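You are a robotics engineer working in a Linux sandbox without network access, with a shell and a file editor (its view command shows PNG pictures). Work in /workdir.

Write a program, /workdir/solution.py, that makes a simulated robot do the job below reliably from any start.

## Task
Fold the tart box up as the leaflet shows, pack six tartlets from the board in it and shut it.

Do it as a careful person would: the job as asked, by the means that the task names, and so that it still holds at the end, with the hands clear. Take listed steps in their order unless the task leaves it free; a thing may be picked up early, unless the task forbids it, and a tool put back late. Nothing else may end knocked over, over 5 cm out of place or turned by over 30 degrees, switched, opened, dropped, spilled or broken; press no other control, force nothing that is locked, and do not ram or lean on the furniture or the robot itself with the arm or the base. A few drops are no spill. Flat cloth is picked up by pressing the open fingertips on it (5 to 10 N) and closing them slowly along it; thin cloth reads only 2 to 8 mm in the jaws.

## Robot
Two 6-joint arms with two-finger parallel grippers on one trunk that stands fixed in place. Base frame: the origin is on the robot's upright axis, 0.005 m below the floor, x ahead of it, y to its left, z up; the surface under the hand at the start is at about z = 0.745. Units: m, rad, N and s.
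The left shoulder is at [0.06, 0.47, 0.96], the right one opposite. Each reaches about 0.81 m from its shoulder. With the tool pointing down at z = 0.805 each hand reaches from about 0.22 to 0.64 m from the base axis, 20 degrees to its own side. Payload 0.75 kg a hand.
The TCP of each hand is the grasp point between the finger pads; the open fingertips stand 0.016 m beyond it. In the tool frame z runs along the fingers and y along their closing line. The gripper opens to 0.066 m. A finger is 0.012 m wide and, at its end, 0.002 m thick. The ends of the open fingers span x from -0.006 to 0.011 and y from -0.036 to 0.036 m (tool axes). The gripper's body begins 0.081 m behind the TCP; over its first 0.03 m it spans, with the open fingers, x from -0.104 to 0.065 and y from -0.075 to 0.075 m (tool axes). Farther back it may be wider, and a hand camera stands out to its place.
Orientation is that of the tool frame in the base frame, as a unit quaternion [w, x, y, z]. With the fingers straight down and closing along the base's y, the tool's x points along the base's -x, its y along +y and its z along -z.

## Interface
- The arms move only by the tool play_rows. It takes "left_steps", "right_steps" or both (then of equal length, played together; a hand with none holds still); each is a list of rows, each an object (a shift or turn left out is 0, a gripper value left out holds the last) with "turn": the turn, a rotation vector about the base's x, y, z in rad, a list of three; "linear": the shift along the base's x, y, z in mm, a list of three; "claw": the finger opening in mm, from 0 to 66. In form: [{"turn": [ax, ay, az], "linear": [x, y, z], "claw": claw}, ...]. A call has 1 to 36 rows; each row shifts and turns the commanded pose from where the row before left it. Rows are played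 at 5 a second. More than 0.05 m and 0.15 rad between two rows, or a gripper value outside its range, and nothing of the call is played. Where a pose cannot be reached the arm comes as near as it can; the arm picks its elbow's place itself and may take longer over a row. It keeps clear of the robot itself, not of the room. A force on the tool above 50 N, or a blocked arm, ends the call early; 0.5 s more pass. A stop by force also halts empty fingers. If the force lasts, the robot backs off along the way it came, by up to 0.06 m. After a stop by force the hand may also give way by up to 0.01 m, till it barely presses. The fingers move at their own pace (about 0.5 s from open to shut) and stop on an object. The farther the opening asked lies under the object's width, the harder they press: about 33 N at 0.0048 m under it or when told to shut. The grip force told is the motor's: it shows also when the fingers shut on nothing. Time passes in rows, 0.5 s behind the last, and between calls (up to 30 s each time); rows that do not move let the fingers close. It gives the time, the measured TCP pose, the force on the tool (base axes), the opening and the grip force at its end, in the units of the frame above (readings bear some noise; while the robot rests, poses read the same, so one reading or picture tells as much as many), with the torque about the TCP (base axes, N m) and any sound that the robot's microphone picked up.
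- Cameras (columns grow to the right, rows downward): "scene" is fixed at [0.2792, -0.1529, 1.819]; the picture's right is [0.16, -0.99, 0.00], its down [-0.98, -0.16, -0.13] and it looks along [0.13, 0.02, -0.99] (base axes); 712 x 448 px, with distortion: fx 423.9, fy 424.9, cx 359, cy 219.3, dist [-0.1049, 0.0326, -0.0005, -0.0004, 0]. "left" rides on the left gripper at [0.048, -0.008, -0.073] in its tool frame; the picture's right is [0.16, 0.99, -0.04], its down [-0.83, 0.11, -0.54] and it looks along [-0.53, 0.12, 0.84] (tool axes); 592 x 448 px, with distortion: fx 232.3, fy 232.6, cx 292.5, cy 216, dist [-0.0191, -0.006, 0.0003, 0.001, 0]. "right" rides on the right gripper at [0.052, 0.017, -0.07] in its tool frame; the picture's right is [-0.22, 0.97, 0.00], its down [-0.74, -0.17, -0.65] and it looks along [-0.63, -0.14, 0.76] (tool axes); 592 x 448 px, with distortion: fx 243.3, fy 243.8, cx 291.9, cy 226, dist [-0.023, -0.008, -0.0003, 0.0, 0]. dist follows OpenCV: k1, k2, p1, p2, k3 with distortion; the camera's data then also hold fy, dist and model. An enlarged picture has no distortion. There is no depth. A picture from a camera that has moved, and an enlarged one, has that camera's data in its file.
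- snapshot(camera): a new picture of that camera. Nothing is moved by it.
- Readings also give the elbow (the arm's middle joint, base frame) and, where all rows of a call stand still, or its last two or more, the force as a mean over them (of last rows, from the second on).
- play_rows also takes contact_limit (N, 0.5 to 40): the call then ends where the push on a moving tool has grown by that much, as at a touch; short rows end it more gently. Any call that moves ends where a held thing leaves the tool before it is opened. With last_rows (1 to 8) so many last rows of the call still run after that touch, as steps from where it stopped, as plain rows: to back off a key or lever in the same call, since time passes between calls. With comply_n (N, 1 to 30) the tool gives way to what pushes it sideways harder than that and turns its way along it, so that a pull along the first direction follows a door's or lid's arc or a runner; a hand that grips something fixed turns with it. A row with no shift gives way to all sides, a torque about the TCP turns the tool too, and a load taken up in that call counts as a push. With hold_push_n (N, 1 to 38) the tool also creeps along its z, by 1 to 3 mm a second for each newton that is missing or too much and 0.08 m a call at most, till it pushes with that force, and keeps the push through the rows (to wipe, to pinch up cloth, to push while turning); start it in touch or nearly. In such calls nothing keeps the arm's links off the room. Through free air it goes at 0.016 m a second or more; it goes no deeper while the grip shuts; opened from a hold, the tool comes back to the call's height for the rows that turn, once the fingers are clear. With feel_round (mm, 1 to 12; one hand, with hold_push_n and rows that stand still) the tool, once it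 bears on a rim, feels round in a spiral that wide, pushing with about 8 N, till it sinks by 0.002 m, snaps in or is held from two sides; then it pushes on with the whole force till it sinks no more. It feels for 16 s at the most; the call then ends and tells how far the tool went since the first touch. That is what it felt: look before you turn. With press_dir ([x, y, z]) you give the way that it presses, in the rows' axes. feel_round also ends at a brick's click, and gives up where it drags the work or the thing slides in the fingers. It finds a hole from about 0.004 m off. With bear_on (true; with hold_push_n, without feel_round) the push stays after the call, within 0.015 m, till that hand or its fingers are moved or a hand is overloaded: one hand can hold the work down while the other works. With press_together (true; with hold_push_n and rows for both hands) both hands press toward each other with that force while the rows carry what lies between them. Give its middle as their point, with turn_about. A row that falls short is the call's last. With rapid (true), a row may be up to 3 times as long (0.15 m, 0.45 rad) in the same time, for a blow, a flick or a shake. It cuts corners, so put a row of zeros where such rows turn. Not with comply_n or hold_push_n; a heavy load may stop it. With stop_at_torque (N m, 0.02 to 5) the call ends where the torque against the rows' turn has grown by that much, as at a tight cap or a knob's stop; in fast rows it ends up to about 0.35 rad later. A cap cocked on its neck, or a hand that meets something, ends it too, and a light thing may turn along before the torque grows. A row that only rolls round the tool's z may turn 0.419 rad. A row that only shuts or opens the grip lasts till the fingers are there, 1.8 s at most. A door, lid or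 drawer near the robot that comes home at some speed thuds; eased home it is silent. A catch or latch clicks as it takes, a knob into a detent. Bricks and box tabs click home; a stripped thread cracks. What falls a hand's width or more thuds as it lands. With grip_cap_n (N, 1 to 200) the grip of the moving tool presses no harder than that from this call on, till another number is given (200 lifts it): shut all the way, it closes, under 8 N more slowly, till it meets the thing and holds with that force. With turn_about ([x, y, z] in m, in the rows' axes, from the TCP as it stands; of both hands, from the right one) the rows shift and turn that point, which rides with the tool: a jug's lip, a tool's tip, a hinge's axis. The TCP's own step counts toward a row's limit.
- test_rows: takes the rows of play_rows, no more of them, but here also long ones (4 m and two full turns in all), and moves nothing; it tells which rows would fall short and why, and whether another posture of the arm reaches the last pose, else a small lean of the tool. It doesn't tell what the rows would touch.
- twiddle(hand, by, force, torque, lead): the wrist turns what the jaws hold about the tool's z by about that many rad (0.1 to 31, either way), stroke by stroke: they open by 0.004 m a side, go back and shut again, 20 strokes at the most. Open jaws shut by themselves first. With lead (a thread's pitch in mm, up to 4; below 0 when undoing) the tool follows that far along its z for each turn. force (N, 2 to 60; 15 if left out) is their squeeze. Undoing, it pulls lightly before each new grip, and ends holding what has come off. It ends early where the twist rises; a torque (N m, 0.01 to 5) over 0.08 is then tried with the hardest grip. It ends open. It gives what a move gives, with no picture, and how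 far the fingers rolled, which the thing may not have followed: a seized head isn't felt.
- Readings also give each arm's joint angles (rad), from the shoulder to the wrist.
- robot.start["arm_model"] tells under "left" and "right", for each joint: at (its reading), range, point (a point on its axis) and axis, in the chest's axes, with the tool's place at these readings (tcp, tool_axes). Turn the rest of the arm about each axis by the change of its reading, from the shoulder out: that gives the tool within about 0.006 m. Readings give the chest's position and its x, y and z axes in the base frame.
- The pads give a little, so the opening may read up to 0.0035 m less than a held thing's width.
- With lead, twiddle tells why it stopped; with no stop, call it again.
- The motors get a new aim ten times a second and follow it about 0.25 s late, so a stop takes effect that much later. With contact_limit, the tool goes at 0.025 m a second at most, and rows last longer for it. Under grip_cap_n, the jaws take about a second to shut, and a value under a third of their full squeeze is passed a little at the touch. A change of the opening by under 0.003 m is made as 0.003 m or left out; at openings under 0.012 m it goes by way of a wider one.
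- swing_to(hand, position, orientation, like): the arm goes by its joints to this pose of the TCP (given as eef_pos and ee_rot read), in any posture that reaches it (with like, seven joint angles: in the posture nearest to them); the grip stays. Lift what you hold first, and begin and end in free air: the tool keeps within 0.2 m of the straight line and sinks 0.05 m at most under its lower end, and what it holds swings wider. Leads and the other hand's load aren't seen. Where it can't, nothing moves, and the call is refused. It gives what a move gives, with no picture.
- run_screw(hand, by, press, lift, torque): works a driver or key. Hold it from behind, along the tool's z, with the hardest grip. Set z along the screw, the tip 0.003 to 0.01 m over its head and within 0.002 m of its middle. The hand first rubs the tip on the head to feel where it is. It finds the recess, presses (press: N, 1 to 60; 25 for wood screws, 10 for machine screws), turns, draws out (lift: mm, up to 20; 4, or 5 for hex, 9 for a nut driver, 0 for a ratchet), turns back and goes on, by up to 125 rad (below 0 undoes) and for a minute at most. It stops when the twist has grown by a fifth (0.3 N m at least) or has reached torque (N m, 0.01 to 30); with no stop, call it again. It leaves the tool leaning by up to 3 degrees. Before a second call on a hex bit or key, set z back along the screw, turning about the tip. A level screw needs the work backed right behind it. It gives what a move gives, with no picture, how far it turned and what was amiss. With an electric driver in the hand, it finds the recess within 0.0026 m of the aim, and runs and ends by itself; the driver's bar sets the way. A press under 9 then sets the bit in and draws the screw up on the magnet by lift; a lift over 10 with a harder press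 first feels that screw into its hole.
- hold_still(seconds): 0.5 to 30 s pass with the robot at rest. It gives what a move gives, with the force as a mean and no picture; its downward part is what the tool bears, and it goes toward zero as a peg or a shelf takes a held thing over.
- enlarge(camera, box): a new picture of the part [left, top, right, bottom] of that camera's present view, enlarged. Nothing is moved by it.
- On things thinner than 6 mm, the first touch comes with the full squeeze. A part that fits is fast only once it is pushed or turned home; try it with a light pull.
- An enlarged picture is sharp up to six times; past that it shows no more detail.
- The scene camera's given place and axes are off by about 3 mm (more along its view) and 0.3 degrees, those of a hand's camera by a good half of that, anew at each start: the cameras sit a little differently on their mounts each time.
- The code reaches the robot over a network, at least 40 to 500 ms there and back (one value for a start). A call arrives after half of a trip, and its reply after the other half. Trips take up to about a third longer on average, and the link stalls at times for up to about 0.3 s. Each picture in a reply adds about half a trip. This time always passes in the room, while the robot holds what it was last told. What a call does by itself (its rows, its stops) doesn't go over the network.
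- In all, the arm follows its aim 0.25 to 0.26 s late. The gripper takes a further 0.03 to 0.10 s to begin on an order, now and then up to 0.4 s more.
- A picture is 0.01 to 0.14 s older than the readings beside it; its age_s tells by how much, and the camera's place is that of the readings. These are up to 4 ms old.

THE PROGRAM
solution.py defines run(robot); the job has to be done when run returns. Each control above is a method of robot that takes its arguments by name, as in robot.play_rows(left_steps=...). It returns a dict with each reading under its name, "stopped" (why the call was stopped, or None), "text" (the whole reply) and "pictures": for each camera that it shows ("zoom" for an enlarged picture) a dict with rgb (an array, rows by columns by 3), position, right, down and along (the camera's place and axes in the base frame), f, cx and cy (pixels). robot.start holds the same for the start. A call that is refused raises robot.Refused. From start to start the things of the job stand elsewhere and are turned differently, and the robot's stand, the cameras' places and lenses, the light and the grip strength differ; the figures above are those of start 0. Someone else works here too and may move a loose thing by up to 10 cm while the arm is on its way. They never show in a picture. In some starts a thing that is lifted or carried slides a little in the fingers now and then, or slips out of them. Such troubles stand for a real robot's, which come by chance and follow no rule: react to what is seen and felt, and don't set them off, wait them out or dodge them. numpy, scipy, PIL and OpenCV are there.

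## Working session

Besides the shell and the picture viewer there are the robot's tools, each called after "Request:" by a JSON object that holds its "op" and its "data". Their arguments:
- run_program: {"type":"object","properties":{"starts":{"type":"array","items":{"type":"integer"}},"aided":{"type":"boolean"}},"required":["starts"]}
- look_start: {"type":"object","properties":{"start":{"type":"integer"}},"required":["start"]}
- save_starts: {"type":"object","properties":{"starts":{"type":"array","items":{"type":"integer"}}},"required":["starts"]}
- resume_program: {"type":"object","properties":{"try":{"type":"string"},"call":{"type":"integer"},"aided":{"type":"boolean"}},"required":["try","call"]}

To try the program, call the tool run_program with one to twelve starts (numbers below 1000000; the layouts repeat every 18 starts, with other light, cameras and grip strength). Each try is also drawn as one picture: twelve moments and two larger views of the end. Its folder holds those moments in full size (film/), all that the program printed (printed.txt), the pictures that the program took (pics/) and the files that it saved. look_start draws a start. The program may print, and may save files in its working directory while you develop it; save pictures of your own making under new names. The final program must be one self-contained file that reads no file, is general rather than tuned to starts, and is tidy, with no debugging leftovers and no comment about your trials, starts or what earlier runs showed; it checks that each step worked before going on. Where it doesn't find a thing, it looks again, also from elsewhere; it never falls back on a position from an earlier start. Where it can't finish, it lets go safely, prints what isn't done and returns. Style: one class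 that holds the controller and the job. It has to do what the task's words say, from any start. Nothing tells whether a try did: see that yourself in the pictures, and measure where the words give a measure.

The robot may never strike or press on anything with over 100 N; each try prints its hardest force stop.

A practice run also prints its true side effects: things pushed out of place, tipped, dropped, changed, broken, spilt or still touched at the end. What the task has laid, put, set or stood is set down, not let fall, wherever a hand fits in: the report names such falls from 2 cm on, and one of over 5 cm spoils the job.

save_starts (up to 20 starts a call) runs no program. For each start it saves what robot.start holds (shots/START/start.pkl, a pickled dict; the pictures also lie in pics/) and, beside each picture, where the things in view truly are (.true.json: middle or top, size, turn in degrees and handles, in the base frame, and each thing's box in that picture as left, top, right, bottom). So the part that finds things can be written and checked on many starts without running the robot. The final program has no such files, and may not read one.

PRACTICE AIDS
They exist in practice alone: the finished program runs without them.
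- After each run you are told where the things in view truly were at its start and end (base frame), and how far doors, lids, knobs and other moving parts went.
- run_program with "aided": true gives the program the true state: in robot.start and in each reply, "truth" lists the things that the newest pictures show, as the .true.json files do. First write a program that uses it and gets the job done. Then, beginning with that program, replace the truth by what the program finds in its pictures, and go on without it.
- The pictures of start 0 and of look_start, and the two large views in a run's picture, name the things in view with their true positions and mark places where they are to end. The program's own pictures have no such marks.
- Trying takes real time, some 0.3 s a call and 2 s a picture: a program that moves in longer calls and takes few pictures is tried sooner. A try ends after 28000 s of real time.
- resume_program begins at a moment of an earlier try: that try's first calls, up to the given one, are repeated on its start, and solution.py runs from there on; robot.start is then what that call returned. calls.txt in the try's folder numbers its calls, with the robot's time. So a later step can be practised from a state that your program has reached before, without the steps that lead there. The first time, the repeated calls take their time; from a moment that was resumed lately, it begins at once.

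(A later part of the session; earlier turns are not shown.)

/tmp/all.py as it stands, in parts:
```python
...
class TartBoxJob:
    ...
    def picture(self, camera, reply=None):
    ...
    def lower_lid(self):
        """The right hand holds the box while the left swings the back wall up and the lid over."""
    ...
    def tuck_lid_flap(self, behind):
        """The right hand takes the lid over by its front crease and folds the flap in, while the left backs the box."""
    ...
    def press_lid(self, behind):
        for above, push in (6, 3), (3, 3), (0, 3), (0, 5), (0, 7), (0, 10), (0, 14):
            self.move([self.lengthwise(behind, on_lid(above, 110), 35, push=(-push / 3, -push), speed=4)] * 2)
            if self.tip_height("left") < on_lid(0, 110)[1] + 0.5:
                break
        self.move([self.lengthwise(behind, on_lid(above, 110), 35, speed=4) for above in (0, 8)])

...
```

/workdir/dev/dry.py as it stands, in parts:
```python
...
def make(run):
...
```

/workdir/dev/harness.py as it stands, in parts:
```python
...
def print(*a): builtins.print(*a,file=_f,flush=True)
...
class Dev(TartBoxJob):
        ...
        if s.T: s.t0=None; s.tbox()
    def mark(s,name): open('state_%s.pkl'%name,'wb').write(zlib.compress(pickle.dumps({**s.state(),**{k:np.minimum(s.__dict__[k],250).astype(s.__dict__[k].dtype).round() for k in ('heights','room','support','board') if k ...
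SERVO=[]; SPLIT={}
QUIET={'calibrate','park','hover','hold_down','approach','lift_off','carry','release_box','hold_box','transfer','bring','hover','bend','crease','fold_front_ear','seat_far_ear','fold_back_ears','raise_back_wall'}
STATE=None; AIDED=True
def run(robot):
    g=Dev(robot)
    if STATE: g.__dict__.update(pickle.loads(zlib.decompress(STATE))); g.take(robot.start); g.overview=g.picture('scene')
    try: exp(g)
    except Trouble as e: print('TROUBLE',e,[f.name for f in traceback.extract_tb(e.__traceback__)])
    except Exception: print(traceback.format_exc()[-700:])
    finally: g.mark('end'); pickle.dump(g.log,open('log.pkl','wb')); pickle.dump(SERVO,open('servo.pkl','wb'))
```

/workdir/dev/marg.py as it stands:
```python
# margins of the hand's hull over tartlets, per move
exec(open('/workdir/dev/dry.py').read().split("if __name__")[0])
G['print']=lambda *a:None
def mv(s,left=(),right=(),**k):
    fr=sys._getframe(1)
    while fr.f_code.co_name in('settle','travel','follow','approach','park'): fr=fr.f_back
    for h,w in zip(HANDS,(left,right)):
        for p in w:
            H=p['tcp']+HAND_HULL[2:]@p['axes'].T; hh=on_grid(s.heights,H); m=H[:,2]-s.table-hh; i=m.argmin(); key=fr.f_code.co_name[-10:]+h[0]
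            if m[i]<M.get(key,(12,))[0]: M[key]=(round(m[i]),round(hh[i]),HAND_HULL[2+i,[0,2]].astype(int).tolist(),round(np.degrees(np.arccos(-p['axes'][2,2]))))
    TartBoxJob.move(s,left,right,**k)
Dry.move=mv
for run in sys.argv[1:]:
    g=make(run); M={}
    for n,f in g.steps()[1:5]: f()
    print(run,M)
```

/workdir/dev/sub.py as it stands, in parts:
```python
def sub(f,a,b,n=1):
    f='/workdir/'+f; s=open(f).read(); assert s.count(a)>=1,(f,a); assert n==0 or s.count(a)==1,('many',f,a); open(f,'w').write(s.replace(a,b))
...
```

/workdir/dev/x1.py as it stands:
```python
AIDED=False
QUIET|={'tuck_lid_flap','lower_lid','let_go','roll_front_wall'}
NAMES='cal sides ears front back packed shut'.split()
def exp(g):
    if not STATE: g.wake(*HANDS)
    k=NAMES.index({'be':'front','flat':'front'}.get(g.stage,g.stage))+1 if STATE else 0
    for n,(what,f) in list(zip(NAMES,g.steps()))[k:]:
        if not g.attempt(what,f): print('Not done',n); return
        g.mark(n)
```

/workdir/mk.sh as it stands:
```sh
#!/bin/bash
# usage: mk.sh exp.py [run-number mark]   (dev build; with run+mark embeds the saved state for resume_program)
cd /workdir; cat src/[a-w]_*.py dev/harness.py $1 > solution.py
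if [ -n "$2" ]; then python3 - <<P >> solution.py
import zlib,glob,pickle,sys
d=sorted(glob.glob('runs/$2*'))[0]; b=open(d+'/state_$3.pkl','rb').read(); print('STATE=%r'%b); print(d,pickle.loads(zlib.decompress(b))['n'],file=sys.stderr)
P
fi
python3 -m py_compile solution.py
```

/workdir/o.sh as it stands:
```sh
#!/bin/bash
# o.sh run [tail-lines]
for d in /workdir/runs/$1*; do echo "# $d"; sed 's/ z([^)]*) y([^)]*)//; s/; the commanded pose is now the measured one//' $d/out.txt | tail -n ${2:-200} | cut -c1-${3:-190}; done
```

```bash
cd /workdir && cat src/f_flap.py src/g_front.py
```

```text
    # ---- Folding a flap with one hand: one finger holds the card down inside the crease, the other works the flap

    def rolled(self, flap, roll):
        """The way the fingers point and close when the hand is rolled over a crease."""
        out = flap["out"]
        along = (out * sin(roll) - Z * cos(roll)) * cos(flap["skew"]) + np.cross(out, Z) * sin(flap["skew"])
        return along, flap["sense"] * (out * cos(roll) + Z * sin(roll))

    def straddle(self, flap, inside, height, roll, gap, claw=None, press=0.0, pull=0.0, **more):
        """The holding fingertip `inside` the crease, with the hand rolled so that the other finger rises."""
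        return self.at(flap["crease"] - flap["out"] * inside + Z * height, *self.rolled(flap, roll), gap if claw is None else claw,
                       finger=-flap["sense"], gap=gap, push=-press * Z - pull * flap["out"], **more)

    def flaps(self, name):
        """The places along a flap's crease, and the turns of the hand, at which it can be worked."""
        _, out, crease, corners = PANELS[name]
        corners, lengthwise = np.c_[corners, np.zeros(len(corners))], abs(np.cross(out, Z))
        edge = corners[corners @ out > (corners @ out).max() - 1] @ lengthwise
        return [dict(name=name, out=out, length=(corners @ out).max() - crease, sense=sense, skew=skew, aside=abs(aside),
                     crease=out * crease + lengthwise * (edge.mean() + aside * np.ptp(edge)))
                for aside in (0, 0.27, -0.27) for sense in (1, -1) for skew in (0, 12, -12, 24, -24)]

    def flap(self, name):
        """The handiest way for the left hand to straddle a flap's crease."""
        def effort(flap):
            way = [self.straddle(flap, 63.5 - flap["length"] + roll / 4, CARD, roll, 66 - roll, press=30, pull=4) for roll in range(0, 43, 7)]
            return min(self.effort("left", way), self.effort("left", way[:-1]) + 100) + 30 * flap["aside"]

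        return min((dict(flap, effort=effort(flap)) for flap in self.flaps(name)), key=lambda flap: flap["effort"])

    def hold_down(self, flap, inside, roll, press):
        self.approach("left", [self.straddle(flap, inside, height, roll, 66) for height in (75, 10)])
        self.move([self.straddle(flap, inside, CARD, roll, 66, press=press * k / 3, pull=k, speed=5) for k in range(4)])
        self.errors["left"][8] -= 0.6 * np.clip(self.tip_height("left", -flap["sense"]) - CARD, -4, 4)

    def easing(self, flap, inside, roll, press):
        """The way to let a flap spring back slowly."""
        return [self.straddle(flap, inside, CARD, roll, gap, press=press) for gap in np.r_[np.arange(self.gap("left") + 4, 64, 6), 66]]

    def lift_off(self, flap, inside, roll):
        self.move([self.straddle(flap, inside, CARD, roll, 66, press=12), self.straddle(flap, inside, 8, roll, 66),
                   self.straddle(flap, inside, 12, 0, 66), self.straddle(flap, min(inside, 25), 60, 0, 66)])

    def pry(self, flap, enough, squeeze=17, pull=7, dip=2.3, press=30):
        """Pinch the flap's edge and roll the hand, so that friction lifts it; then again, with a deeper hold each time."""
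        length, name = flap["length"], flap["name"]
        inside = 63.5 - length * cos(self.angles[name]) - 2 * sin(self.angles[name])

        def roll_and_gap(angle, depth):
            edge = vec(inside + length * cos(angle), length * sin(angle) - 2.7)
            gap = np.sqrt(max(edge @ edge - depth ** 2, 1))
            return bearing(edge) - bearing((gap, depth)), gap - 1

        self.hold_down(flap, inside, -dip, press)
        for _ in range(4):
            depth = max(length * sin(self.angles[name]) - 0.7, 0)
            steps = [(*roll_and_gap(angle, depth), angle) for angle in np.arange(self.angles[name], 115, 4)]
            gap = steps[0][1]
            self.move([self.straddle(flap, inside, CARD, -dip, gap, gap - 12, press, pull - 1)] * 6, grip_cap_n=squeeze if depth < 6 else 12)
            steps = [(roll, gap, angle) for roll, gap, angle in steps[1:]
                     if roll < 33 + min(depth, 8) and (roll < 15 or self.can_reach("left", self.straddle(flap, inside, CARD, roll, gap), 0.02))]
            self.move([self.straddle(flap, inside, CARD, roll, gap, max(gap - 12, 0), press + 4, pull + 1) for roll, gap, _ in steps])
            roll, gap, angle = steps[-1]
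            held = self.reading["left_grip_force"] > 4
            self.move(self.easing(flap, inside, roll, press) + [self.straddle(flap, inside, CARD, 0, 66, press=press)] * held)
            if not held:
                break
            self.angles[name], roll = rest_angle(angle - 4), 0
            if self.angles[name] > enough + 3:
                break
        self.lift_off(flap, inside, roll)

    def bend(self, flap, end, press=28):
        """Close the fingers on a flap that is off the table, roll the hand on over it, and let it come back slowly."""
        length, angle = flap["length"], self.angles[flap["name"]]
        inside = min(60 - length * cos(angle), 45)
        end = end if inside > length + 3 else min(end, 140)     # or the flap's edge would meet the holding finger
        steps = [(0, 66, angle)]
        for a in np.arange(angle, end, 0.5):
            face = np.linspace(0, length, 100)[:, None] * vec(cos(a), sin(a)) + vec(inside + 1.6 * sin(a), -2 - 1.6 * cos(a))
            if a < 138:
                roll = np.clip((a - 65) * 0.75, 0, 42)
                touched = np.argmax(face @ vec(cos(roll), sin(roll)) * (face @ vec(-sin(roll), cos(roll)) >= 0))
            else:
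                roll = bearing(face[touched])
            gap = min(face[touched] @ vec(cos(roll), sin(roll)) - 1, steps[-1][1])
            if steps[-1][1] - gap >= 3 or abs(roll - steps[-1][0]) > 4 or a >= end - 0.5:
                steps.append((roll, gap, a))
        steps = [step for step in steps if not step[0] or self.can_reach("left", self.straddle(flap, inside, CARD, *step[:2]), 0.02)]
        end = steps[-1][2]
        self.hold_down(flap, inside, 0, press)
        self.move([self.straddle(flap, inside, CARD, roll, gap, None, press, np.interp(a, (30, 120, 150), (2, 5, 0))) for roll, gap, a in steps],
                  grip_cap_n=200)
        rest = self.angles[flap["name"]] = rest_angle(end)
        back = [step for step in steps[::-1] if step[2] > rest - 15]
        self.move([self.straddle(flap, inside, CARD, roll, gap, None, press) for roll, gap, _ in back])
        self.move(self.easing(flap, inside, back[-1][0], press))
        self.lift_off(flap, inside, back[-1][0])

    def on_wall(self, flap, angle, up, box=None, **more):
        """The fingertips shut on a standing flap, `up` from its crease."""
        out, roll = flap["out"], np.clip(angle - 90, 0, 50)
        return self.at(flap["crease"] + Z * CARD / 2 + (out * cos(angle) + Z * sin(angle)) * up, *self.rolled(flap, roll), 0, box, **more)

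    def crease(self, name, end=152, press=24):
        """Take a standing side by its top and press it over."""
        angle, rest = self.angles[name], rest_angle(end - 16)
        angles = np.r_[np.arange(angle, end, 5), end, np.arange(end, rest, -4)]
        self.follow("left", self.best_ways(left=[
            pinching([self.on_wall(flap, a, 35, push=-Z * np.interp(a, (85, 100, 145), (0, 5, press))) for a in angles], 44)
            for flap in self.flaps(name) if not flap["aside"]]))
        self.angles[name] = rest

    def carry(self, *steps):
        """Slide the box by one of its sides to where the next steps are best done."""
        def sliding(flap):
            angle = self.angles[flap["name"]]
            return pinching([self.on_wall(flap, a, 26, box) for a, box in ((angle, self.box), *((90, box) for box in boxes), (angle, goal))], 48)

        goal = self.work_place(*steps)
        handles = [name for name in SIDE_WALLS if self.angles[name] > 40]
        if goal is self.box or not handles:
            return
        print("goal", steps[0], goal, self.clearance(goal[None]))  # DEV
        boxes = self.slide_way(goal)
        self.follow("left", self.best_ways(left=[sliding(flap) for name in handles for flap in self.flaps(name)]))
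        self.box = goal
        self.park("left")
        self.look()

    def raise_flap(self, name, enough):
        for _ in range(5):
            flap = self.flap(name)
            below = self.straddle(flap, 16, 0, 0, 66)
            self.hover("left", below["tcp"], [below["axes"][:, 1]], 150)
            self.angles[name] = self.edge_angle(self.look({name: 15}, ["left"])[1], name, 0.013)
            if self.angles[name] > enough:
                return
            self.pry(flap, enough)
        raise Trouble(f"the {name} won't come up")

    # ---- The sides and the front

    def fold_side(self, name):
        self.carry(name, *FRONT_STEPS)
        self.raise_flap(name, 44)
        self.carry(name, *FRONT_STEPS)
        self.crease(name)

    def fold_sides(self):
        for name in sorted(SIDE_WALLS, key=lambda name: self.flap(name)["effort"]):
            self.insist(self.fold_side, 70, name)

    def leaning(self, hand, lean, aside=0.0):
        """The way the fingers point, in the box's frame, when a hand leans back towards its shoulder."""
        origin, axes = self.box_frame()
        return unit((origin - SHOULDER[hand]) * (1, 1, 0)) @ axes @ about(Z, -aside) * sin(lean) - Z * cos(lean)

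    def ear_ways(self, name, far=158):
        """Ways for the left hand to twist an ear in by its free end. Its side leans out, so that the ear clears the base."""
        wall, out, _, corners = PANELS[name]
        up = PANELS[wall][1]

        def twisting(first, sense):
            angles = np.r_[np.linspace(first, far, 12), far, np.linspace(far, rest_angle(far), 8)]
            way = pinching([self.astride(name, {wall: 82, name: angle}, (up * 127.5 + out * (abs(corners[1][1]) - 17))[:2], -up, sense)
                            for angle in angles], 40 if first == self.angles[name] else 54)
            # Where the wrist can't turn all the way, the open hand pushes the ear through the first part.
            aside = self.box_frame()[1] @ (up * 0.8 - out * 0.14) * (first - self.angles[name])
            return [shifted(point, aside) for point in way[:2]] + [dict(way[1], speed=8)] + way[2:]

        return [twisting(first, sense) for first in (self.angles[name], max(self.angles[name], 52)) for sense in (1, -1)]

    def fold_front_ear(self, name):
        """The right hand presses the blank down while the left folds the ear."""
        def pressing(x, along, sense):
            return [self.at(vec(0, -170, height) - PANELS[PANELS[name][0]][1] * x, along, np.cross(along, Z) * sense, 0, push=-Z * press, speed=5)
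                    for height, press in ((70, 0), (12, 0), (CARD, 0), (CARD, 5), (CARD, 11))]

        self.see_tartlets()
        self.carry(name, "front")
        way, hold = self.best_ways(left=self.ear_ways(name), right=[
            pressing(x, self.leaning("right", lean, aside), sense)
            for x in (0, 20, 40, 75) for lean in range(28, 53, 4) for aside in (-15, 0, 15) for sense in (1, -1)])
        self.follow("right", hold, within=4)
        self.follow("left", way)
        self.angles[name] = 82
        self.move(right=hold[:0:-1])

    def fold_front_ears(self):
        for side in SIDES.values():
            self.insist(self.fold_front_ear, 74, side + " front ear")

    def over_front_wall(self, steps, sense, lean):
        """One fingertip `inside` the front wall's crease at a height, the other one outside."""
        return [dict(self.at(vec(55, inside - 86.5, height), -Z * cos(lean) + X * sin(lean), Y * sense, claw, finger=sense,
                             gap=max(claw, inside), push=-Z * press, speed=5), hold=(sense, lean)) for inside, height, claw, press in steps]

    def tipped(self, grip, edge, degrees):
        """Where a hand that grips the box must go to tip it over one of its bottom edges."""
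        origin, axes = self.box_frame()
        pivot, tilt = origin + axes @ edge, about(axes @ unit(np.cross(Z, edge)), degrees)
        return dict(grip, tcp=pivot + tilt @ (grip["tcp"] - pivot), axes=tilt @ grip["axes"], push=np.zeros(3), speed=5)

    def roll_front_wall(self):
        """The left hand tips the box; the right gets a finger under the front wall, stands it up and rolls it over.

        Returns the way by which that finger eases off and presses again.
        """
        def sweep(leans, aside):
            steps = [(back - 135, 70, 0, 0), (back - 120, 9, 0, 0), (-88, 11, 0, 0)]
            steps += [(-84 * cos(a), 84 * sin(a), 2 * sin(a), 2 * cos(a)) for a in range(18, 91, 12)]
            steps += [(11, 81, 4, -2), (20, 74, 3, -4), (25, 64, 2, -6), (27, 55, 1, -8), (27, 50, 1, -8)]
            steps += [(24, 62, 0, 0), (28, 68, 0, 0), (23, 68, 0, 0), (27, 60, 2, -4), (29, 50, 3, -7)]
            return [self.at(vec(-68, s - 86.5, z), self.leaning("right", np.interp(s, (-88, 0), leans), aside), Y, 40, finger=-1,
                            push=vec(0, ahead, up), speed=8) for s, z, ahead, up in steps]

        def grip(flap):
            upright = self.on_wall(flap, 89, 28, speed=5)
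            tipped = self.tipped(upright, X * 100, 9)
            return taking(self.on_wall(flap, self.angles["left side"], 28), 36) + [upright, tipped, shifted(tipped, self.box_frame()[1] @ Y * back)]

        # Where the finger has no room to come down before the blank, the box draws back for it.
        back = next((by for by in (0, 16) if all(on_grid(self.heights, on_boxes(self.box[None], x, y + by)) <= top
                                                 for x in (-80, -56) for y, top in ((-215, 0), (-240, BOARD)))), 30)
        later = self.over_front_wall([(37, 50, 54, 0)], -1, -8)
        hold, way = self.best_ways(left=[grip(flap) for flap in self.flaps("left side") if flap["crease"][1] > 20 and not flap["skew"]],
                                   right=[sweep((first, last), aside) for first in (35, 40) for last in (35, 40, 45, 50, 55, 60)
                                          for aside in (-20, -10, 0, 12, 20)], keep_clear=later)
        upright, tipped = hold[-3:-1]
        self.follow("left", hold)
        self.follow("right", way[:3])
        self.move([tipped] + [dict(upright, push=-Z * press) for press in (0, 10, 20)])
        self.move(right=way[3:-5])
        self.move(leaving(upright))
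        self.angles.update({"front wall": 90, "wall top": 90, "inner wall": 5, "left side": 90, "right side": 90,
                            "left front ear": 90, "right front ear": 90})
        return way[-5:]

    def seat_far_ear(self, easing):
        """With the far side held upright and the right finger easing off, the far ear slips in under the front wall's top."""
        way = self.best_ways(left=[taking(self.on_wall(flap, 88, 28), 36) + [self.on_wall(flap, 92, 28, push=-Z * 20)]
                                   for flap in self.flaps("right side")])
        self.follow("left", way)
        self.move(right=easing)
        self.move(leaving(way[-1]))

    def take_over_front_wall(self, easing):
        """The left hand sets a finger on the inner wall, which gives when nothing props it; then the right hand lifts off."""
        take = [(37, 110, 54, 0), (37, 58, 54, 0), (37, 49, 54, 4), (37, 40, 54, 4), (22, 10, 24, 4)]
        for _ in range(6):
            self.seat_far_ear(easing)
            way = self.best_ways(left=[self.over_front_wall(take, sense, lean) for sense in (1, -1) for lean in (-8, 0, 8)])[:-1]
            self.follow("left", way, within=2)
            if self.pose("left")[0][2] < way[-1]["tcp"][2] + 5.5:
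                self.move(right=[shifted(easing[-1], Z * 25, push=Z * 2), backed(shifted(easing[-1], Z * 25), 30, 40)])
                return way[0]["hold"]
            self.move(way[1::-1])
        raise Trouble("the inner wall won't turn down")

    def tuck_inner_wall(self, hold):
        """One finger of the left hand backs the front wall while the other turns the inner wall down to its slots."""
        down = [(36, 34, 48, 4), (34, 28, 40, 3), (30, 25, 32, 2), (26, 23, 27, 2), (23, 18, 23.5, 2), (22, 12, 23.5, 3), (22, 10, 23.5, 4)]
        squeeze = [(20, 10, 0, 2), (14, 12, 0, 1)] + [(10, 14, 0, 0)] * 5
        self.look()
        self.move(self.over_front_wall(down, *hold))
        for _ in range(8):
            self.move(self.over_front_wall(squeeze, *hold))
            if self.gap("left") < 10.5:
                break
        self.angles["inner wall"] = 90

    def press_tabs_home(self, hold):
        """While the left hand pinches the two walls together, the right presses on their top till both tabs have clicked."""
        def pressing(lean, aside):
            return [self.at(vec(-68, -74, height), self.leaning("right", lean, aside), Y, 40, finger=-1, speed=5) for height in (80, 62, 50)]

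        above, near, top = self.best_ways(right=[pressing(lean, aside) for lean in range(35, 61, 5) for aside in (-20, -10, 0, 12, 20)])
        down = self.box_frame()[1] @ vec(0, 0.15, -1)
        for _ in range(3):
            self.move(self.over_front_wall([(10, 13, 0, press) for press in (0, 8, 16, 16, 16)], *hold))
            self.settle("right", [dict(above, speed=0), near], 2)
            for press in (8, 16, 24, 32):
                self.move(right=[dict(top, push=down * press * part) for part in (0.5, 1, 1, 1, 1)])
                if self.clicks >= 2:
                    break
            self.move(self.over_front_wall([(10, 13, 0, 0), (11, 13, 12, 0), (14, 13, 18, 0)] + [(22, 13, 36, 0)] * 3, *hold))
            if self.clicks >= 2:
                break
            self.move(right=[top, near])
        self.move(self.over_front_wall([(22, 70, 36, 0)], *hold))
        self.move(right=[top, above])
        self.inspect("front wall")
        if self.clicks < 2:
            raise Trouble("the front wall's tabs won't click home")

    def fold_front_wall(self):
        self.look()
        self.see_tartlets()
        self.carry("front")
        self.clicks = 0
        easing = self.roll_front_wall()
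        self.look()
        hold = self.take_over_front_wall(easing)
        self.tuck_inner_wall(hold)
        self.press_tabs_home(hold)
```

```bash
cd /workdir && cat src/j_shut.py src/k_run.py src/h_back.py
```

```text
    # ---- Shutting

    def lengthwise(self, hold, place, lean, gap=0.0, finger=0, push=(0, 0), speed=10):
        """The front (-1) or rear (1) fingertip at a place (y, z) over the box's middle line, the hand leaning backwards."""
        sense, aside = hold
        along = (-Y * sin(lean) - Z * cos(lean)) * cos(aside) + X * sin(aside)
        return dict(self.at(vec(0, *place), along, (Y * cos(lean) - Z * sin(lean)) * sense, gap, finger=finger * sense, speed=speed,
                            push=vec(0, *push)), hold=hold, lean=lean)

    def backing(self, hold):
        """The left hand's way from the lid to behind the back wall."""
        return [self.lengthwise(hold, (y, z), lean) for y, z, lean in ((10, 120, 45), (112, 75, 25), (106, 28, 10), (94, 28, 10))]

    def lower_lid(self):
        """The right hand holds the box while the left swings the back wall up and the lid over."""
        def swing(hold):
            under = (383, 60, 24), (343, 30, 24), (243, 50, 24), (223, 54, 36), (203, 58, 48), (183, 62, 60), (163, 60, 66), (135, 57, 66)
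            over = (84, 75, 50), (76, 95, 30), (67, 110, 10), (58, 110, 0), (49, 110, 0), (38, 110, 0), (28, 110, 0)
            return ([self.lengthwise(hold, (y, z), 45, gap, 1) for y, z, gap in under]
                    + [self.lengthwise(hold, on_lid(above, span), 45, gap, -1, -2 * vec(sin(above), cos(above))) for above, span, gap in over])

        grip = self.hold_box()
        self.look()
        holds = [(sense, aside) for sense in (1, -1) for aside in (0, 10, 20, -10)]
        way = self.best_ways(left=[swing(hold) + self.backing(hold) for hold in holds])[:-4]
        self.follow("left", way[:-2], within=3)
        self.release_box(grip)
        self.move(way[-2:])
        self.angles.update({"back wall": 90, "lid": 62})
        self.look(LID_ANGLES)
        return way[0]["hold"]

    def tuck_lid_flap(self, behind):
        """The right hand takes the lid over by its front crease and folds the flap in, while the left backs the box."""
        def right(place, push=0.0):
            return self.lengthwise(way[0]["hold"], place, way[0]["lean"], way[0]["claw"], -1, (push, -2), speed=4)

        def left(push=0.0):
            return self.lengthwise(behind, (94, 28), 10, push=(-push, 0), speed=4)

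        flap = self.angles["lid flap"] + 4
        way = self.best_ways(right=[
            [self.lengthwise((sense, aside), on_lid_flap(above, flap), -lean, 30 / (sin(lean) + 0.3 * cos(lean)) - 2, -1) for above in (45, 36, 28, 21)]
            for sense in (1, -1) for aside in (0, 12, 24) for lean in (25, 32, 39, 45)])
        self.follow("right", way)
        self.move(self.backing(behind))
        pushes = np.linspace(0, 6, 8)
        self.move([left(push) for push in pushes], [right(on_lid_flap(20, angle), push) for angle, push in zip(np.linspace(flap, 103, 8), pushes)])
        for push in (6, 8, 10, 12, 14):
            self.move([left(push)] * 2, [right(on_lid_flap(20, 103), push)] * 2)
            print("tuck", push, self.lag("right") - self.lag("left"))  # DEV
            if self.lag("right")[1] < self.lag("left")[1] or push > 10:
                self.move(right=[right(on_lid_flap(above, 103), push - 1) for above in (17, 14.5, 12.3)])
                if self.lag("right")[2] > -7:
                    break
        else:
            raise Trouble("the lid's flap won't go in behind the front wall")
        self.move([left(push) for push in (4, 2, 0)], [right((y, 58), push) for y, push in ((-76, 4), (-77, 2), (-78, 0))])
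        self.angles.update({"lid": 79, "lid flap": 98})
        self.look({**LID_ANGLES, "lid flap": 25})
        self.move([self.lengthwise(behind, place, lean) for place, lean in (((106, 30), 10), ((108, 72), 20), (on_lid(22, 105), 35), (on_lid(9, 105), 35))])
        self.move(right=[right((-86, 64)), dict(right((-125, 105)), speed=15)])

    def press_lid(self, behind):
        for above, push in (6, 3), (3, 3), (0, 3), (0, 5), (0, 7), (0, 10), (0, 14):
            self.move([self.lengthwise(behind, on_lid(above, 110), 35, push=(-push / 3, -push), speed=4)] * 2)
            if self.tip_height("left") < on_lid(0, 110)[1] + 0.5:
                break
        self.move([self.lengthwise(behind, on_lid(above, 110), 35, speed=4) for above in (0, 8)])

    def lid_is_shut(self):
        """Whether the box's outline is that of a shut box rather than a sprung one, with no tartlets showing."""
        def fit(angles):
            self.angles.update(zip(LID_ANGLES, angles))
            _, good, bad = self.fit_box([picture], LID_ANGLES)
            print("fit", angles, good, bad)  # DEV
            return good / (good + bad + 20)

        middle = self.box_frame()[0][None]
        picture = self.close_up(np.r_[middle, middle + Z * 130], 170)
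        shut = len(self.find_tartlets(picture, CARD, middle, 100)) < 2 and fit(LID_SHUT) > fit(LID_SPRUNG)
        self.angles.update(zip(LID_ANGLES, LID_SHUT if shut else LID_SPRUNG))
        return shut

    def shut_lid(self):
        if self.angles["lid"] > 20:
            if self.lid_is_shut():
                return
            self.look(dict.fromkeys(LID_ANGLES, 12))
        behind = self.lower_lid()
        self.tuck_lid_flap(behind)
        self.press_lid(behind)
        self.park(*HANDS)
        self.call("hold_still", seconds=5)
        if not self.lid_is_shut():
            raise Trouble("the lid springs open")

    # ---- The job

    def survey(self):
        self.park(*HANDS)
        self.find_blank()
        self.map_table(self.picture("scene"))
        for hand, views in (("left", 8), ("right", 6)):
            self.calibrate(hand, views)
            self.park(hand)
        self.look()
        self.see_tartlets()

    def attempt(self, what, step):
        """Do a step of the job; after a trouble, let go and begin it again."""
        for _ in range(3):
            self.vigour = dict.fromkeys(HANDS, 1.0)
            try:
                step()
                return True
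            except (Trouble, self.robot.Refused) as trouble:
                print(f"Trouble {what}: {trouble}")
                self.let_go()
        return False

    def steps(self):
        return (("finding the box", self.survey), ("folding the sides", self.fold_sides), ("folding the front ears", self.fold_front_ears),
                ("folding the front wall", self.fold_front_wall), ("folding the back and the lid's flaps", self.fold_back),
                ("packing the tartlets", self.pack), ("shutting the lid", self.shut_lid))

    def run(self):
        self.wake(*HANDS)
        steps = self.steps()
        for number, (what, step) in enumerate(steps):
            if not self.attempt(what, step):
                print("Not done:", ", ".join(what for what, _ in steps[number:]))
                return
        print("The box is folded, packed and shut.")

    # ---- The back and the lid

    def astride(self, name, angles, place, along, sense):
        """The fingertips shut on a panel. The place and the way they point are given as on the flat blank."""
        axes, shift = panel_frames(angles)[name]
        return self.at(axes @ vec(*place, CARD / 2) + shift, axes @ along, axes[:, 2] * sense, 0)

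    def hold_box(self):
        """The right hand takes the near side by its front end, with its bulk turned away from the lid."""
        grips = [self.astride("left side", {"left side": 89}, (-130.5, -46), X * cos(lean) + Y * sin(lean), sense)
                 for sense in (1, -1) for lean in (35, 40)]
        way = self.best_ways(right=[taking(grip, 30) + [dict(grip, push=-Z * 12)] for grip in grips if grip["axes"][2, 0] > 0])
        self.follow("right", [dict(way[1], tcp=way[1]["tcp"] + Z * 45)] + way[1:])
        return way[-1]

    def release_box(self, grip):
        away = self.box_frame()[1] @ vec(-3, -16, 22)
        self.move(right=[backed(grip, 0, claw) for claw in (0, 30, 30)] + [dict(backed(grip, 0, 30), tcp=grip["tcp"] + away * k) for k in (1, (4, 4, 1))])

    def fold_back_ears(self, *names):
        """One finger pushes each ear round and squeezes it against its side, which the other finger backs."""
        def squeezing(sign, sense, lean):
            steps = [(-18, 38, 32), (-18, 38, 32), (8, 36, 18), (22, 27, 16), (30, 12, 16), (33, -5, 16), (31, -18, 14), (25, -27, 10),
                     (17, -32, 6), (11, -34, 4), (7, -35, 3), (7, -35, 3)]
            steps += steps[:3:-1] + [(30, 12, 16)]
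            return [self.at(vec(sign * (96.5 - inside), 83.3 + behind, 28 if 0 < k < len(steps) - 1 else 75), Y * -sin(lean) - Z * cos(lean),
                            X * sense, inside + outside - 2, finger=-sign * sense, speed=9) for k, (inside, behind, outside) in enumerate(steps)]

        grip = self.hold_box()
        self.look()
        for name in names:
            sign = PANELS[PANELS[name][0]][1][0]
            self.follow("left", self.best_ways(left=[squeezing(sign, sense, lean) for sense in (1, -1) for lean in (0, 12)]))
            self.angles[name] = 90
        self.release_box(grip)

    def fold_lid_wing(self, name):
        self.carry(name)
        self.raise_flap(name, 28)
        self.bend(self.flap(name), 174)

    def fold_lid_flap(self, name):
        self.raise_flap(name, 28)
        self.bend(self.flap(name), 108)

    def raise_back_wall(self, name):
        """The right hand tips the box; the left gets a finger under the lid and swings it up, which creases the back wall."""
        def sweep(sense, lean, aside):
            steps = [(262, 80), (246, 10), (196, 12)] + [(194 * cos(a), 194 * sin(a)) for a in (*range(12, 93, 10), 96, *range(90, 29, -10))]
            return [self.at(vec(0, 86.5 + s, z), about(Z, aside) @ vec(0, -sin(lean), -cos(lean)), Y * sense, 64, finger=sense, speed=12)
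                    for s, z in steps + [(205, 70), (245, 90)]]

        self.carry("back")
        grip = self.hold_box()
        self.look()
        way = self.best_ways(left=[sweep(sense, lean, aside) for sense in (1, -1) for lean in (40, 45) for aside in (0, 15, 30)])
        self.move(right=[self.tipped(grip, -Y * 88, 5)])
        self.follow("left", way[:3])
        self.move(right=[backed(grip, 0, 0), grip])
        self.move(way[3:])
        self.angles[name] = 28
        self.release_box(grip)

    def fold_back(self):
        self.carry("back")
        self.insist(self.fold_back_ears, 86, "left back ear", "right back ear")
        self.mark("be")  # DEV
        for side in ("right", "left"):
            self.insist(self.fold_lid_wing, 88, side + " lid wing")
        self.insist(self.fold_lid_flap, 45, "lid flap")
        self.mark("flat")  # DEV
        self.insist(self.raise_back_wall, 15, "back wall")
```

```bash
cd /workdir && python3 - <<'E'
exec(open('dev/sub.py').read())
sub('dev/harness.py',"for k in ('heights','room','support','board') if k in s.__dict__}","for k in ('heights','support','board') if k in s.__dict__}")
sub('dev/harness.py',"g.__dict__.update(pickle.loads(zlib.decompress(STATE)));","g.__dict__.update(pickle.loads(zlib.decompress(STATE))); g.__dict__.pop('room',0);")
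sub('dev/marg.py',"    g=make(run); M={}\n","    M={}; g=make(run); M={}\n")
E
./mk.sh dev/x1.py && cat src/i_pack.py && time python3 dev/marg.py 111_start{53,58,52,119} 2>&1 | tail -20
```

```text
    # ---- Packing

    def filling_fit(self, picture, floor, places, margin):
        """A grid around some places, and how well each point fits the round yellow filling of a tartlet standing at this height."""
        low, high = places[:, :2].min(0) - margin, places[:, :2].max(0) + margin
        grid = np.dstack(np.mgrid[low[0]:high[0], low[1]:high[1]])
        view = self.top_view(picture, floor + TARTLET_HEIGHT - 2, grid)
        slope = np.array(np.gradient(cv2.GaussianBlur(np.log(np.maximum(view @ vec(1, 1, -1), 0) + 20), (0, 0), 0.6)))
        offsets = np.mgrid[-25:26, -25:26]
        ring = np.exp(-(np.hypot(*offsets) - FILLING_RADIUS) ** 2 / 0.8)
        inwards = -offsets * ring / ring.sum() / FILLING_RADIUS
        fit = sum(cv2.filter2D(part / (np.hypot(*slope) + 0.02), -1, kernel) for part, kernel in zip(slope, inwards))
        return grid, fit * (cv2.blur(yellowness(view), (25, 25)) > 0.18)

    def find_tartlets(self, picture, floor, places, margin):
        """The tartlets near some places that stand at about this height: x, y and the height of their foot over the table."""
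        grid, fit = self.filling_fit(picture, floor, places, margin)
        peaks = (fit > FILLING_FIT) & (fit == cv2.dilate(fit, np.ones((41, 41))))
        found, eye = grid[peaks][np.argsort(-fit[peaks])], self.camera(picture)[0]
        feet = np.where(self.in_box(found), CARD, BOARD * on_grid(self.board, found))
        return np.c_[found + (found - eye[:2]) * ((floor - feet) / (eye[2] - self.table))[:, None], feet]

    def see_tartlets(self):
        """Map the table anew, and tell where the tartlets stand. Those that the scene camera doesn't show are sought from above."""
        def views():
            for margin in (100, 250):
                yield self.close_up(np.c_[area, np.full(len(area), self.table)], margin), BOARD, area, margin
            yield self.view_from_above(self.box[:2], 190), CARD, area[-1:], 130
            yield self.view_from_above(area.mean(0), 250), BOARD, area, 150

        self.map_table(self.picture("scene"))
        area, tartlets = np.r_[GRID[self.board > 0], [self.box[:2]]], np.zeros((0, 3))
        for view in views():
            for tartlet in self.find_tartlets(*view):
                if (np.linalg.norm(tartlets - tartlet, axis=1) > 30).all():
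                    tartlets = np.r_[tartlets, [tartlet]]
            if len(tartlets) >= len(SEATS):
                break
            print("only", len(tartlets))  # DEV
        tartlets = tartlets[:len(SEATS)]
        for tartlet in tartlets[~self.in_box(tartlets)]:
            self.heights[np.linalg.norm(GRID - tartlet[:2], axis=2) < TARTLET_RADIUS + 10] = tartlet[2] + TARTLET_HEIGHT
        return tartlets

    def in_box(self, places):
        return (abs((places[:, :2] - self.box[:2]) @ self.box_frame()[1][:2, :2]) < (96, 86)).all(1)

    def on_tartlet(self, place, yaw, lean, claw):
        """The fingers on both sides of a tartlet, the hand leaning about the line they close on."""
        axes = about(Z, yaw) @ about(Y, lean) @ tool_axes(-Z, Y)
        return waypoint(place + Z * (self.table + 19) + axes[:, 2] * 9.5, axes, claw, speed=12)

    def plan_transfer(self, tartlets, movable, goal, yaws):
        """The hand, the tartlet and the way of least effort to bring one of the movable tartlets to the goal."""
        def cost(hand, place, yaw, lean, claw, others):
            point = self.on_tartlet(place, yaw, lean, claw)
            effort = self.effort(hand, [shifted(point, Z * (CARRY_HEIGHT - place[2])), point])
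            if effort > 100 or self.joints(hand, point["tcp"], point["axes"], JOINT_GIVE) is None:
                return np.inf
            tops = np.c_[tartlets[others] + Z * (self.table + TARTLET_HEIGHT), np.full(others.sum(), TARTLET_RADIUS)]
            return effort + np.interp(finger_room(point, np.r_[tops, rim]), (-20, -2, 3, 10), (600, 60, 15, 0))

        rim, inside, plans = np.c_[self.box_outline(), np.ones(len(RIM_POINT))], self.in_box(tartlets), []
        endings = sorted((cost(hand, goal, yaw, lean, 57, ~(movable & inside)), hand, yaw, lean)
                         for hand in HANDS for yaw in yaws for lean in range(-36, 37, 9))
        for end_cost, hand, yaw, lean in endings:
            if end_cost < min([200] + [plan[0] for plan in plans]):
                for k in np.flatnonzero(movable):
                    opening, others = 58 if inside[k] else 66, np.arange(len(tartlets)) != k
                    plans += [(end_cost + cost(hand, tartlets[k], yaw + twist, lean, opening, others) + abs(twist) / 20,
                               hand, k, yaw, twist, lean, opening) for twist in range(-165, 166, 15)]
        for total, hand, k, yaw, twist, lean, opening in sorted(plans)[:200]:
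            stations = np.r_[[(*tartlets[k], yaw + twist)],
                             np.linspace((*tartlets[k, :2], CARRY_HEIGHT, yaw + twist), (*goal[:2], CARRY_HEIGHT, yaw), 6), [(*goal, yaw)]]
            way = [self.on_tartlet(station[:3], station[3], lean, TARTLET_GRIP) for station in stations]
            if total < 250 + 250 * inside[k] and self.effort(hand, way) < 100:
                print("transfer", hand, round(total), tartlets[k], round(yaw), twist, lean)  # DEV
                return hand, tartlets[k], way, opening
        return None

    def tartlet_offset(self, hand, place):
        """How far from a place the hand's camera sees a tartlet, or None. Its known size gives its height."""
        picture, found = self.picture(hand), []
        for rise in range(-9, 10):
            grid, fit = self.filling_fit(picture, place[2] + rise, place[None], 42)
            fit *= np.linalg.norm(grid - place[:2], axis=2) < 16
            found.append((fit.max(), *(grid.reshape(-1, 2)[fit.argmax()] - place[:2]), rise))
        print("offset", np.round(max(found), 2).round(1).tolist())  # DEV
        return np.array(max(found)[1:]) if max(found)[0] > FILLING_FIT else None

    def holds_tartlet(self, hand):
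        tcp, axes = self.pose(hand)
        middle, ring = tcp + axes @ vec(3, 0, 7.5), np.c_[cos(np.arange(0, 360, 20)), sin(np.arange(0, 360, 20))]
        view = self.top_view(self.picture(hand), middle[2] - self.table, middle[:2] + np.multiply.outer((4, 8, 12), ring))
        print("holds", np.percentile(yellowness(view) * 100, (10, 50)).round(), round(self.gap(hand), 1), self.reading[hand + "_grip_force"])  # DEV
        return self.reading[hand + "_grip_force"] > 0.6 or np.median(yellowness(view)) > 0.21

    def bring(self, hand, way):
        """Move with a tartlet. So light a grip is at times felt as lost, so the camera decides whether it is."""
        for _ in range(6):
            try:
                self.settle(hand, way, 2.5, carrying=True)
                return True
            except Trouble:
                if not self.holds_tartlet(hand):
                    return False
                way = way[np.argmin([np.linalg.norm(point["tcp"] - self.pose(hand)[0]) for point in way]):]
        self.settle(hand, way, 2.5)
        return True

    def transfer(self, hand, tartlet, way, opening, aside=np.zeros(3)):
        """Carry a tartlet along a way, low and lightly held, and tell whether it got there.

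        It comes down `aside` of its goal, clear of its neighbours, and is then eased over.
        """
        self.approach(hand, [dict(way[1], claw=opening)] * 2)
        offset = self.tartlet_offset(hand, tartlet)
        if offset is None:
            return False
        way = [shifted(point, offset if k < 2 else offset * Z) for k, point in enumerate(way)]
        grasp, down = way[0], way[-1]
        self.settle(hand, [shifted(grasp, Z * 20, claw=opening)], 2.5)
        self.settle(hand, [dict(grasp, claw=opening)], 2.5)
        self.move(**{hand: [grasp] * 8}, grip_cap_n=2)
        held = (self.bring(hand, [shifted(grasp, Z * 12, speed=5)]) and self.holds_tartlet(hand)
                and self.bring(hand, [*way[1:-2], shifted(way[-2], aside), shifted(down, aside + Z * 28)]) and self.holds_tartlet(hand)
                and self.bring(hand, [shifted(down, aside + Z * 5), shifted(down, Z * 4, speed=4)]))
        if held:
            self.move(**{hand: [dict(down, speed=2)]})
        released = dict(self.here(hand), claw=57)
        self.move(**{hand: [released] * 5})
        self.move(**{hand: [shifted(released, Z * 14, speed=4), self.aloft(hand, released)]})
        return held

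    def pass_on(self, tartlets, movable):
        """Set a tartlet down on the part of the board that the other hand reaches."""
        spots = GRID[depth_in(self.board) > 34]
        spots = spots[(np.linalg.norm(spots[:, None] - tartlets[:, :2], axis=2) > 66).all(1)]
        for spot in spots[np.linalg.norm(spots - SHOULDER["left"][:2], axis=1).argsort()][:200:20]:
            plan = self.plan_transfer(tartlets, movable, np.r_[spot, BOARD], range(0, 360, 30))
            if plan:
                self.transfer(*plan)
                self.park(plan[0])
                return
        raise Trouble("no tartlet is in reach")

    def pack(self):
        """Fill the seats. Only a tartlet that was set down counts; one that slipped into the box is taken up again."""
        if not self.filled.any():
            self.carry("packing")
        for _ in range(20):
            self.look({"back wall": 4})
            tartlets = self.see_tartlets()
            origin, axes = self.box_frame()
            seats = origin * (1, 1, 0) + SEATS @ axes.T
            seated = np.linalg.norm(tartlets[:, None] - seats, axis=2) < 16
            self.filled &= seated.any(0)
            if self.filled.all() or len(tartlets) != 6: print("tarts", ((tartlets - origin) @ axes)[self.in_box(tartlets), :2].round().astype(int).tolist(), len(tartlets))  # DEV
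            if self.filled.all():
                return
            seat, loose = self.filled.argmin(), ~seated[:, self.filled].any(1)
            astray = loose & self.in_box(tartlets)
            plan = self.plan_transfer(tartlets, astray if astray.any() else loose, seats[seat], self.box[2] + vec(0, 180))
            if plan:
                self.filled[seat] = self.transfer(*plan, axes @ X * 6 * np.sign(SEATS[seat, 0]))
                self.park(plan[0])
            else:
                self.pass_on(tartlets, loose)
        raise Trouble("the tartlets are not all in the box")
111_start53 {'_front_earr': (11, 34, [50, -70], 36)}
111_start58 {}
111_start52 {'_front_earr': (7, 34, [-18, -38], 28)}
111_start119 {'_front_earr': (-7, 34, [24, -38], 44), '_front_earl': (8, 105, [-25, -75], 8), '_back_earsl': (-2, 124, [-25, -75], 12), 'hold_downl': (12, 59, [-25, -75], 24), 'pryl': (12, 59, [-25, -75], 24)}
real	1m15.828s
user	1m13.844s
sys	0m0.269s
```

```bash
cd /workdir && ls runs/111_start119 runs/111_start119/film && ./o.sh 111 2 10 | head -0; grep -n "mark\|goal\|plan\|Trouble" runs/111_start119/out.txt | cut -c1-170; sed -n '/mark packed/,$p' runs/111_start119/out.txt | cut -c1-200 | head -40
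```

```text
runs/111_start119:
calls.txt
film
film.png
log.pkl
out.txt
pics
printed.txt
servo.pkl
solution.py
state_back.pkl
state_be.pkl
state_cal.pkl
state_ears.pkl
state_end.pkl
state_flat.pkl
state_front.pkl
state_packed.pkl
state_sides.pkl

runs/111_start119/film:
00_0s.png
01_40s.png
02_97s.png
03_146s.png
04_234s.png
05_385s.png
06_605s.png
07_794s.png
08_988s.png
09_1078s.png
10_1243s.png
11_1492s.png
5:== mark cal 38 t=71
19:goal right side [368. 308.   5.] [16.]
23:goal left side [388.  304.    7.5] [8.]
38:goal left side [388.  304.    7.5] [8.]
42:== mark sides 96 t=268
43:goal left front ear [380.  308.    7.5] [12.8]
45:plan 216 1
48:goal right front ear [368.  304.    2.5] [12.8]
52:== mark ears 125 t=386
54:goal front [384. 300.   5.] [8.]
56:plan 20010 10
57:Trouble folding the front wall: the right arm can't reach there
59:goal front [384. 300.   5.] [8.]
61:plan 63 8
85:== mark front 185 t=560
86:goal back [404. 208.  10.] [8.]
89:plan 236 112
93:== mark be 201 t=623
94:goal right lid wing [372.  204.    2.5] [16.]
113:goal left lid wing [380.  208.   -2.5] [16.]
128:goal left lid wing [396. 204.   0.] [16.]
145:== mark flat 315 t=927
146:goal back [388.  208.   -2.5] [14.4]
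150:== mark back 333 t=988
151:goal packing [388. 204.   0.] [16.]
190:== mark packed 488 t=1243
198:Trouble shutting the lid: the lid's flap won't go in behind the front wall
214:Trouble shutting the lid: the lid springs open
228:Trouble shutting the lid: the lid springs open
230:== mark end 599 t=1492
== mark packed 488 t=1243
495 look (2 0 0)  232/72 
501 look (0 -2 -0) bw~92 l~59 lf~61 188/88 box=(0 2 0) bw=91 lf=56 l=60 iw=91
tuck 6 [-0.9  6.1 -0.3]
tuck 8 [-0.9  6.  -0.5]
tuck 10 [-0.9  5.8 -0.7]
tuck 12 [-2.3  4.  -4.1]
tuck 14 [ -2.6   3.1 -10.3]
Trouble shutting the lid: the lid's flap won't go in behind the front wall
519 look (-9 26 -5) bw~53 l~45 lf~59 350/67 box=0 rbe=89 bw=49 l=49 llw=93 lbe=89
524 look (-0 -0 -0)  252/67 
530 look (11 -25 0) bw~79 l~65 lf~59 193/103 bw=78 rlw=96 l=59 llw=96 wt=88 ls=92
tuck 6 [-7.9 26.4 -1.2]
tuck 8 [-8.  26.4 -1.3]
tuck 10 [-8.5 25.8 -2.2]
tuck 12 [-8.6 25.6 -2.5]
542 look (10 7 2) bw~91 l~80 lf~86 221/51 box=(-0 3 -0) rbe=93 bw=91 fw=90 rlw=102 lf=67 l=76 llw=94 lbe=93
545 press_lid: L(0.4 -23.0 60.5) F(-4 3 4) g0.0/24 box=(-1 6 -0) rs=92 bw=90 fw=89 rlw=92 lf=53 l=84 llw=92
546 press_lid: L(0.7 -24.0 57.7) F(-3 2 5) g0.0/24 lf=44 l=85
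547 press_lid: L(1.0 -24.3 54.1) F(-5 5 10) g0.0/24 box=(-1 5 -0) bw=89 lf=27 l=87
548 press_lid: L(1.4 -25.3 54.1) F(-2 4 11) g0.0/25 box=(0 5 -0) bw=90 lf=26
549 press_lid: L(1.6 -25.2 53.2) F(-1 5 12) g0.0/24 lf=22
550 press_lid: L(1.5 -25.5 52.4) F(-1 4 13) g0.0/24 lf=14 l=88
551 press_lid: L(1.9 -22.9 67.3) F(-0 -1 -4) g0.0/24 bw=89 lf=33 l=82
Trouble shutting the lid: the lid springs open
560 look (0 3 0) bw~54 l~52 lf~57 319/78 box=0 bw=52 lf=35 l=53 lbe=89
565 look (-1 -1 -0)  216/77 ls=89
572 look (0 0 0) bw~90 l~62 lf~57 56/201 box=(13 -40 2) bw=72 rlw=90 l=59 llw=90 ls=90
tuck 6 [ 12.  -15.9   1.6]
582 look (10 -14 -4) bw~87 l~74 lf~129 86/211 box=(-0 -17 -0) rbe=91 bw=61 lf=-6 l=58 llw=95 lbe=90
585 press_lid: L(22.8 -11.4 85.4) F(-5 13 26) g0.0/25 box=(22 -68 4) rbe=102 bw=76 l=60 llw=90
586 press_lid: L(22.9 -15.3 83.8) F(-7 11 28) g0.0/25 rbe=106 bw=79 lf=-13
587 press_lid: L(23.3 -19.2 81.9) F(-4 10 31) g0.0/24 rbe=110 bw=81 lf=-32 l=61
588 press_lid: L(23.4 -20.8 80.6) F(-3 9 31) g0.0/24 rbe=109 bw=82 lf=-35 l=62
589 press_lid: L(23.5 -21.1 80.1) F(-7 9 33) g0.0/24 rbe=105 lf=-36
590 press_lid: L(23.7 -21.6 79.9) F(-4 10 32) g0.0/24 rbe=102 rlw=91 lf=-37
591 press_lid: L(23.8 -21.8 79.6) F(-2 10 34) g0.0/24 rbe=99 l=63
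592 press_lid: L(17.2 -17.5 78.4) F(8 1 1) g0.0/24 box=(21 -68 4) rbe=94 lf=-32 l=62
Trouble shutting the lid: the lid springs open
Not done shut
```

View /workdir/runs/111_start119/film.png

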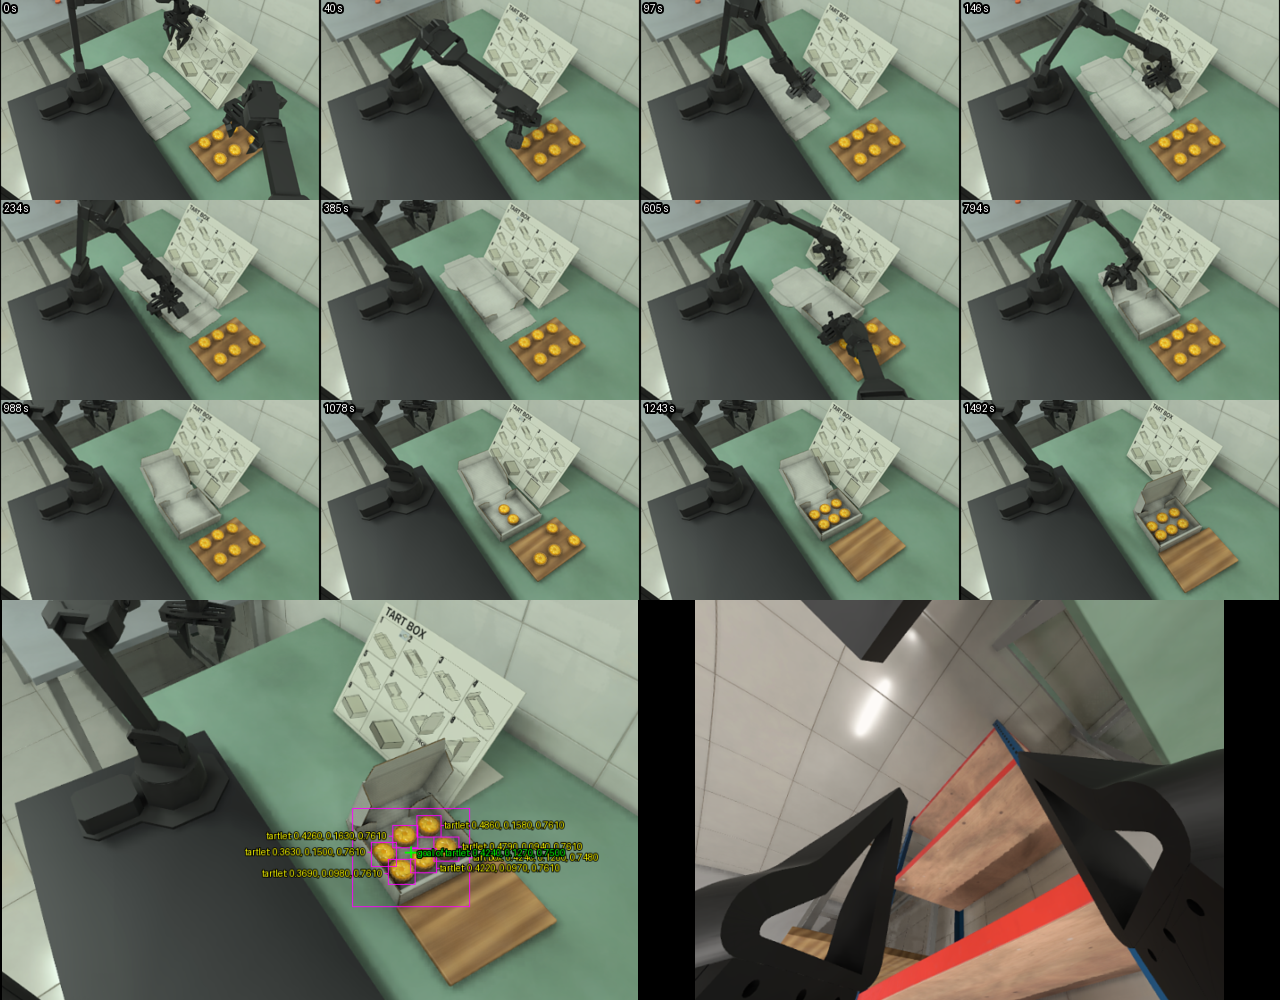

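```bash
cd /workdir && cat > dev/x2.py <<'E'
AIDED=False
QUIET|={'let_go'}
def exp(g):
    b=g.lower_lid()
    try: g.tuck_lid_flap(b)
    except Trouble as e:
        print(e); g.picture('left'); g.picture('right'); return
    g.press_lid(b)
E
./mk.sh dev/x2.py 111_start119 packed; grep -h "^tuck\|^==" runs/11[01]_*/out.txt | grep -A3 "packed" | grep tuck | awk '{print $2, $0}' | cut -d' ' -f2- | tr '\n' ';' | cut -c1-2500
```

```text
tuck 6 [-4.4  4.1  1.2];tuck 8 [-4.9  3.9  1.1];tuck 10 [-4.8  2.  -0.1];tuck 6 [-1.4  1.8  2.9];tuck 8 [-1.2  0.7  1.4];tuck 10 [-1.2  0.6  1.4];tuck 6 [ 1.3 -4.4  0.6];tuck 6 [  9.2 -18.2   0.8];tuck 6 [ 1.3 -1.1 -0.4];tuck 6 [ 1.3 -5.9 -0.3];tuck 6 [ 3.  -5.3 -0.8];tuck 6 [ 2.1 -1.7  1.5];tuck 6 [ 1.6 -4.2  1.7];tuck 6 [ 2.5 -2.8  4.2];tuck 6 [-0.9  6.1 -0.3];tuck 8 [-0.9  6.  -0.5];tuck 10 [-0.9  5.8 -0.7];tuck 6 [-2.6 -1.1  0.2];tuck 6 [-1.4  1.7  4.1];tuck 8 [-1.5  0.4  3.5];tuck 10 [-1.4 -0.8  3. ];tuck 6 [-0.7 -4.1 -0.2];tuck 6 [ 0.3 -4.6  0.1];tuck 6 [-1.7  5.4  1.9];tuck 8 [-1.8  5.4  2. ];tuck 10 [-1.9  5.3  1.9];tuck 6 [-2.   1.6  2.5];tuck 8 [-2.   0.5  2.1];tuck 10 [-2.  -0.7  1.6];tuck 6 [ 1.4 -0.4  0.9];tuck 6 [-0.7 -1.2  1.8];runs/111_start119 488
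```

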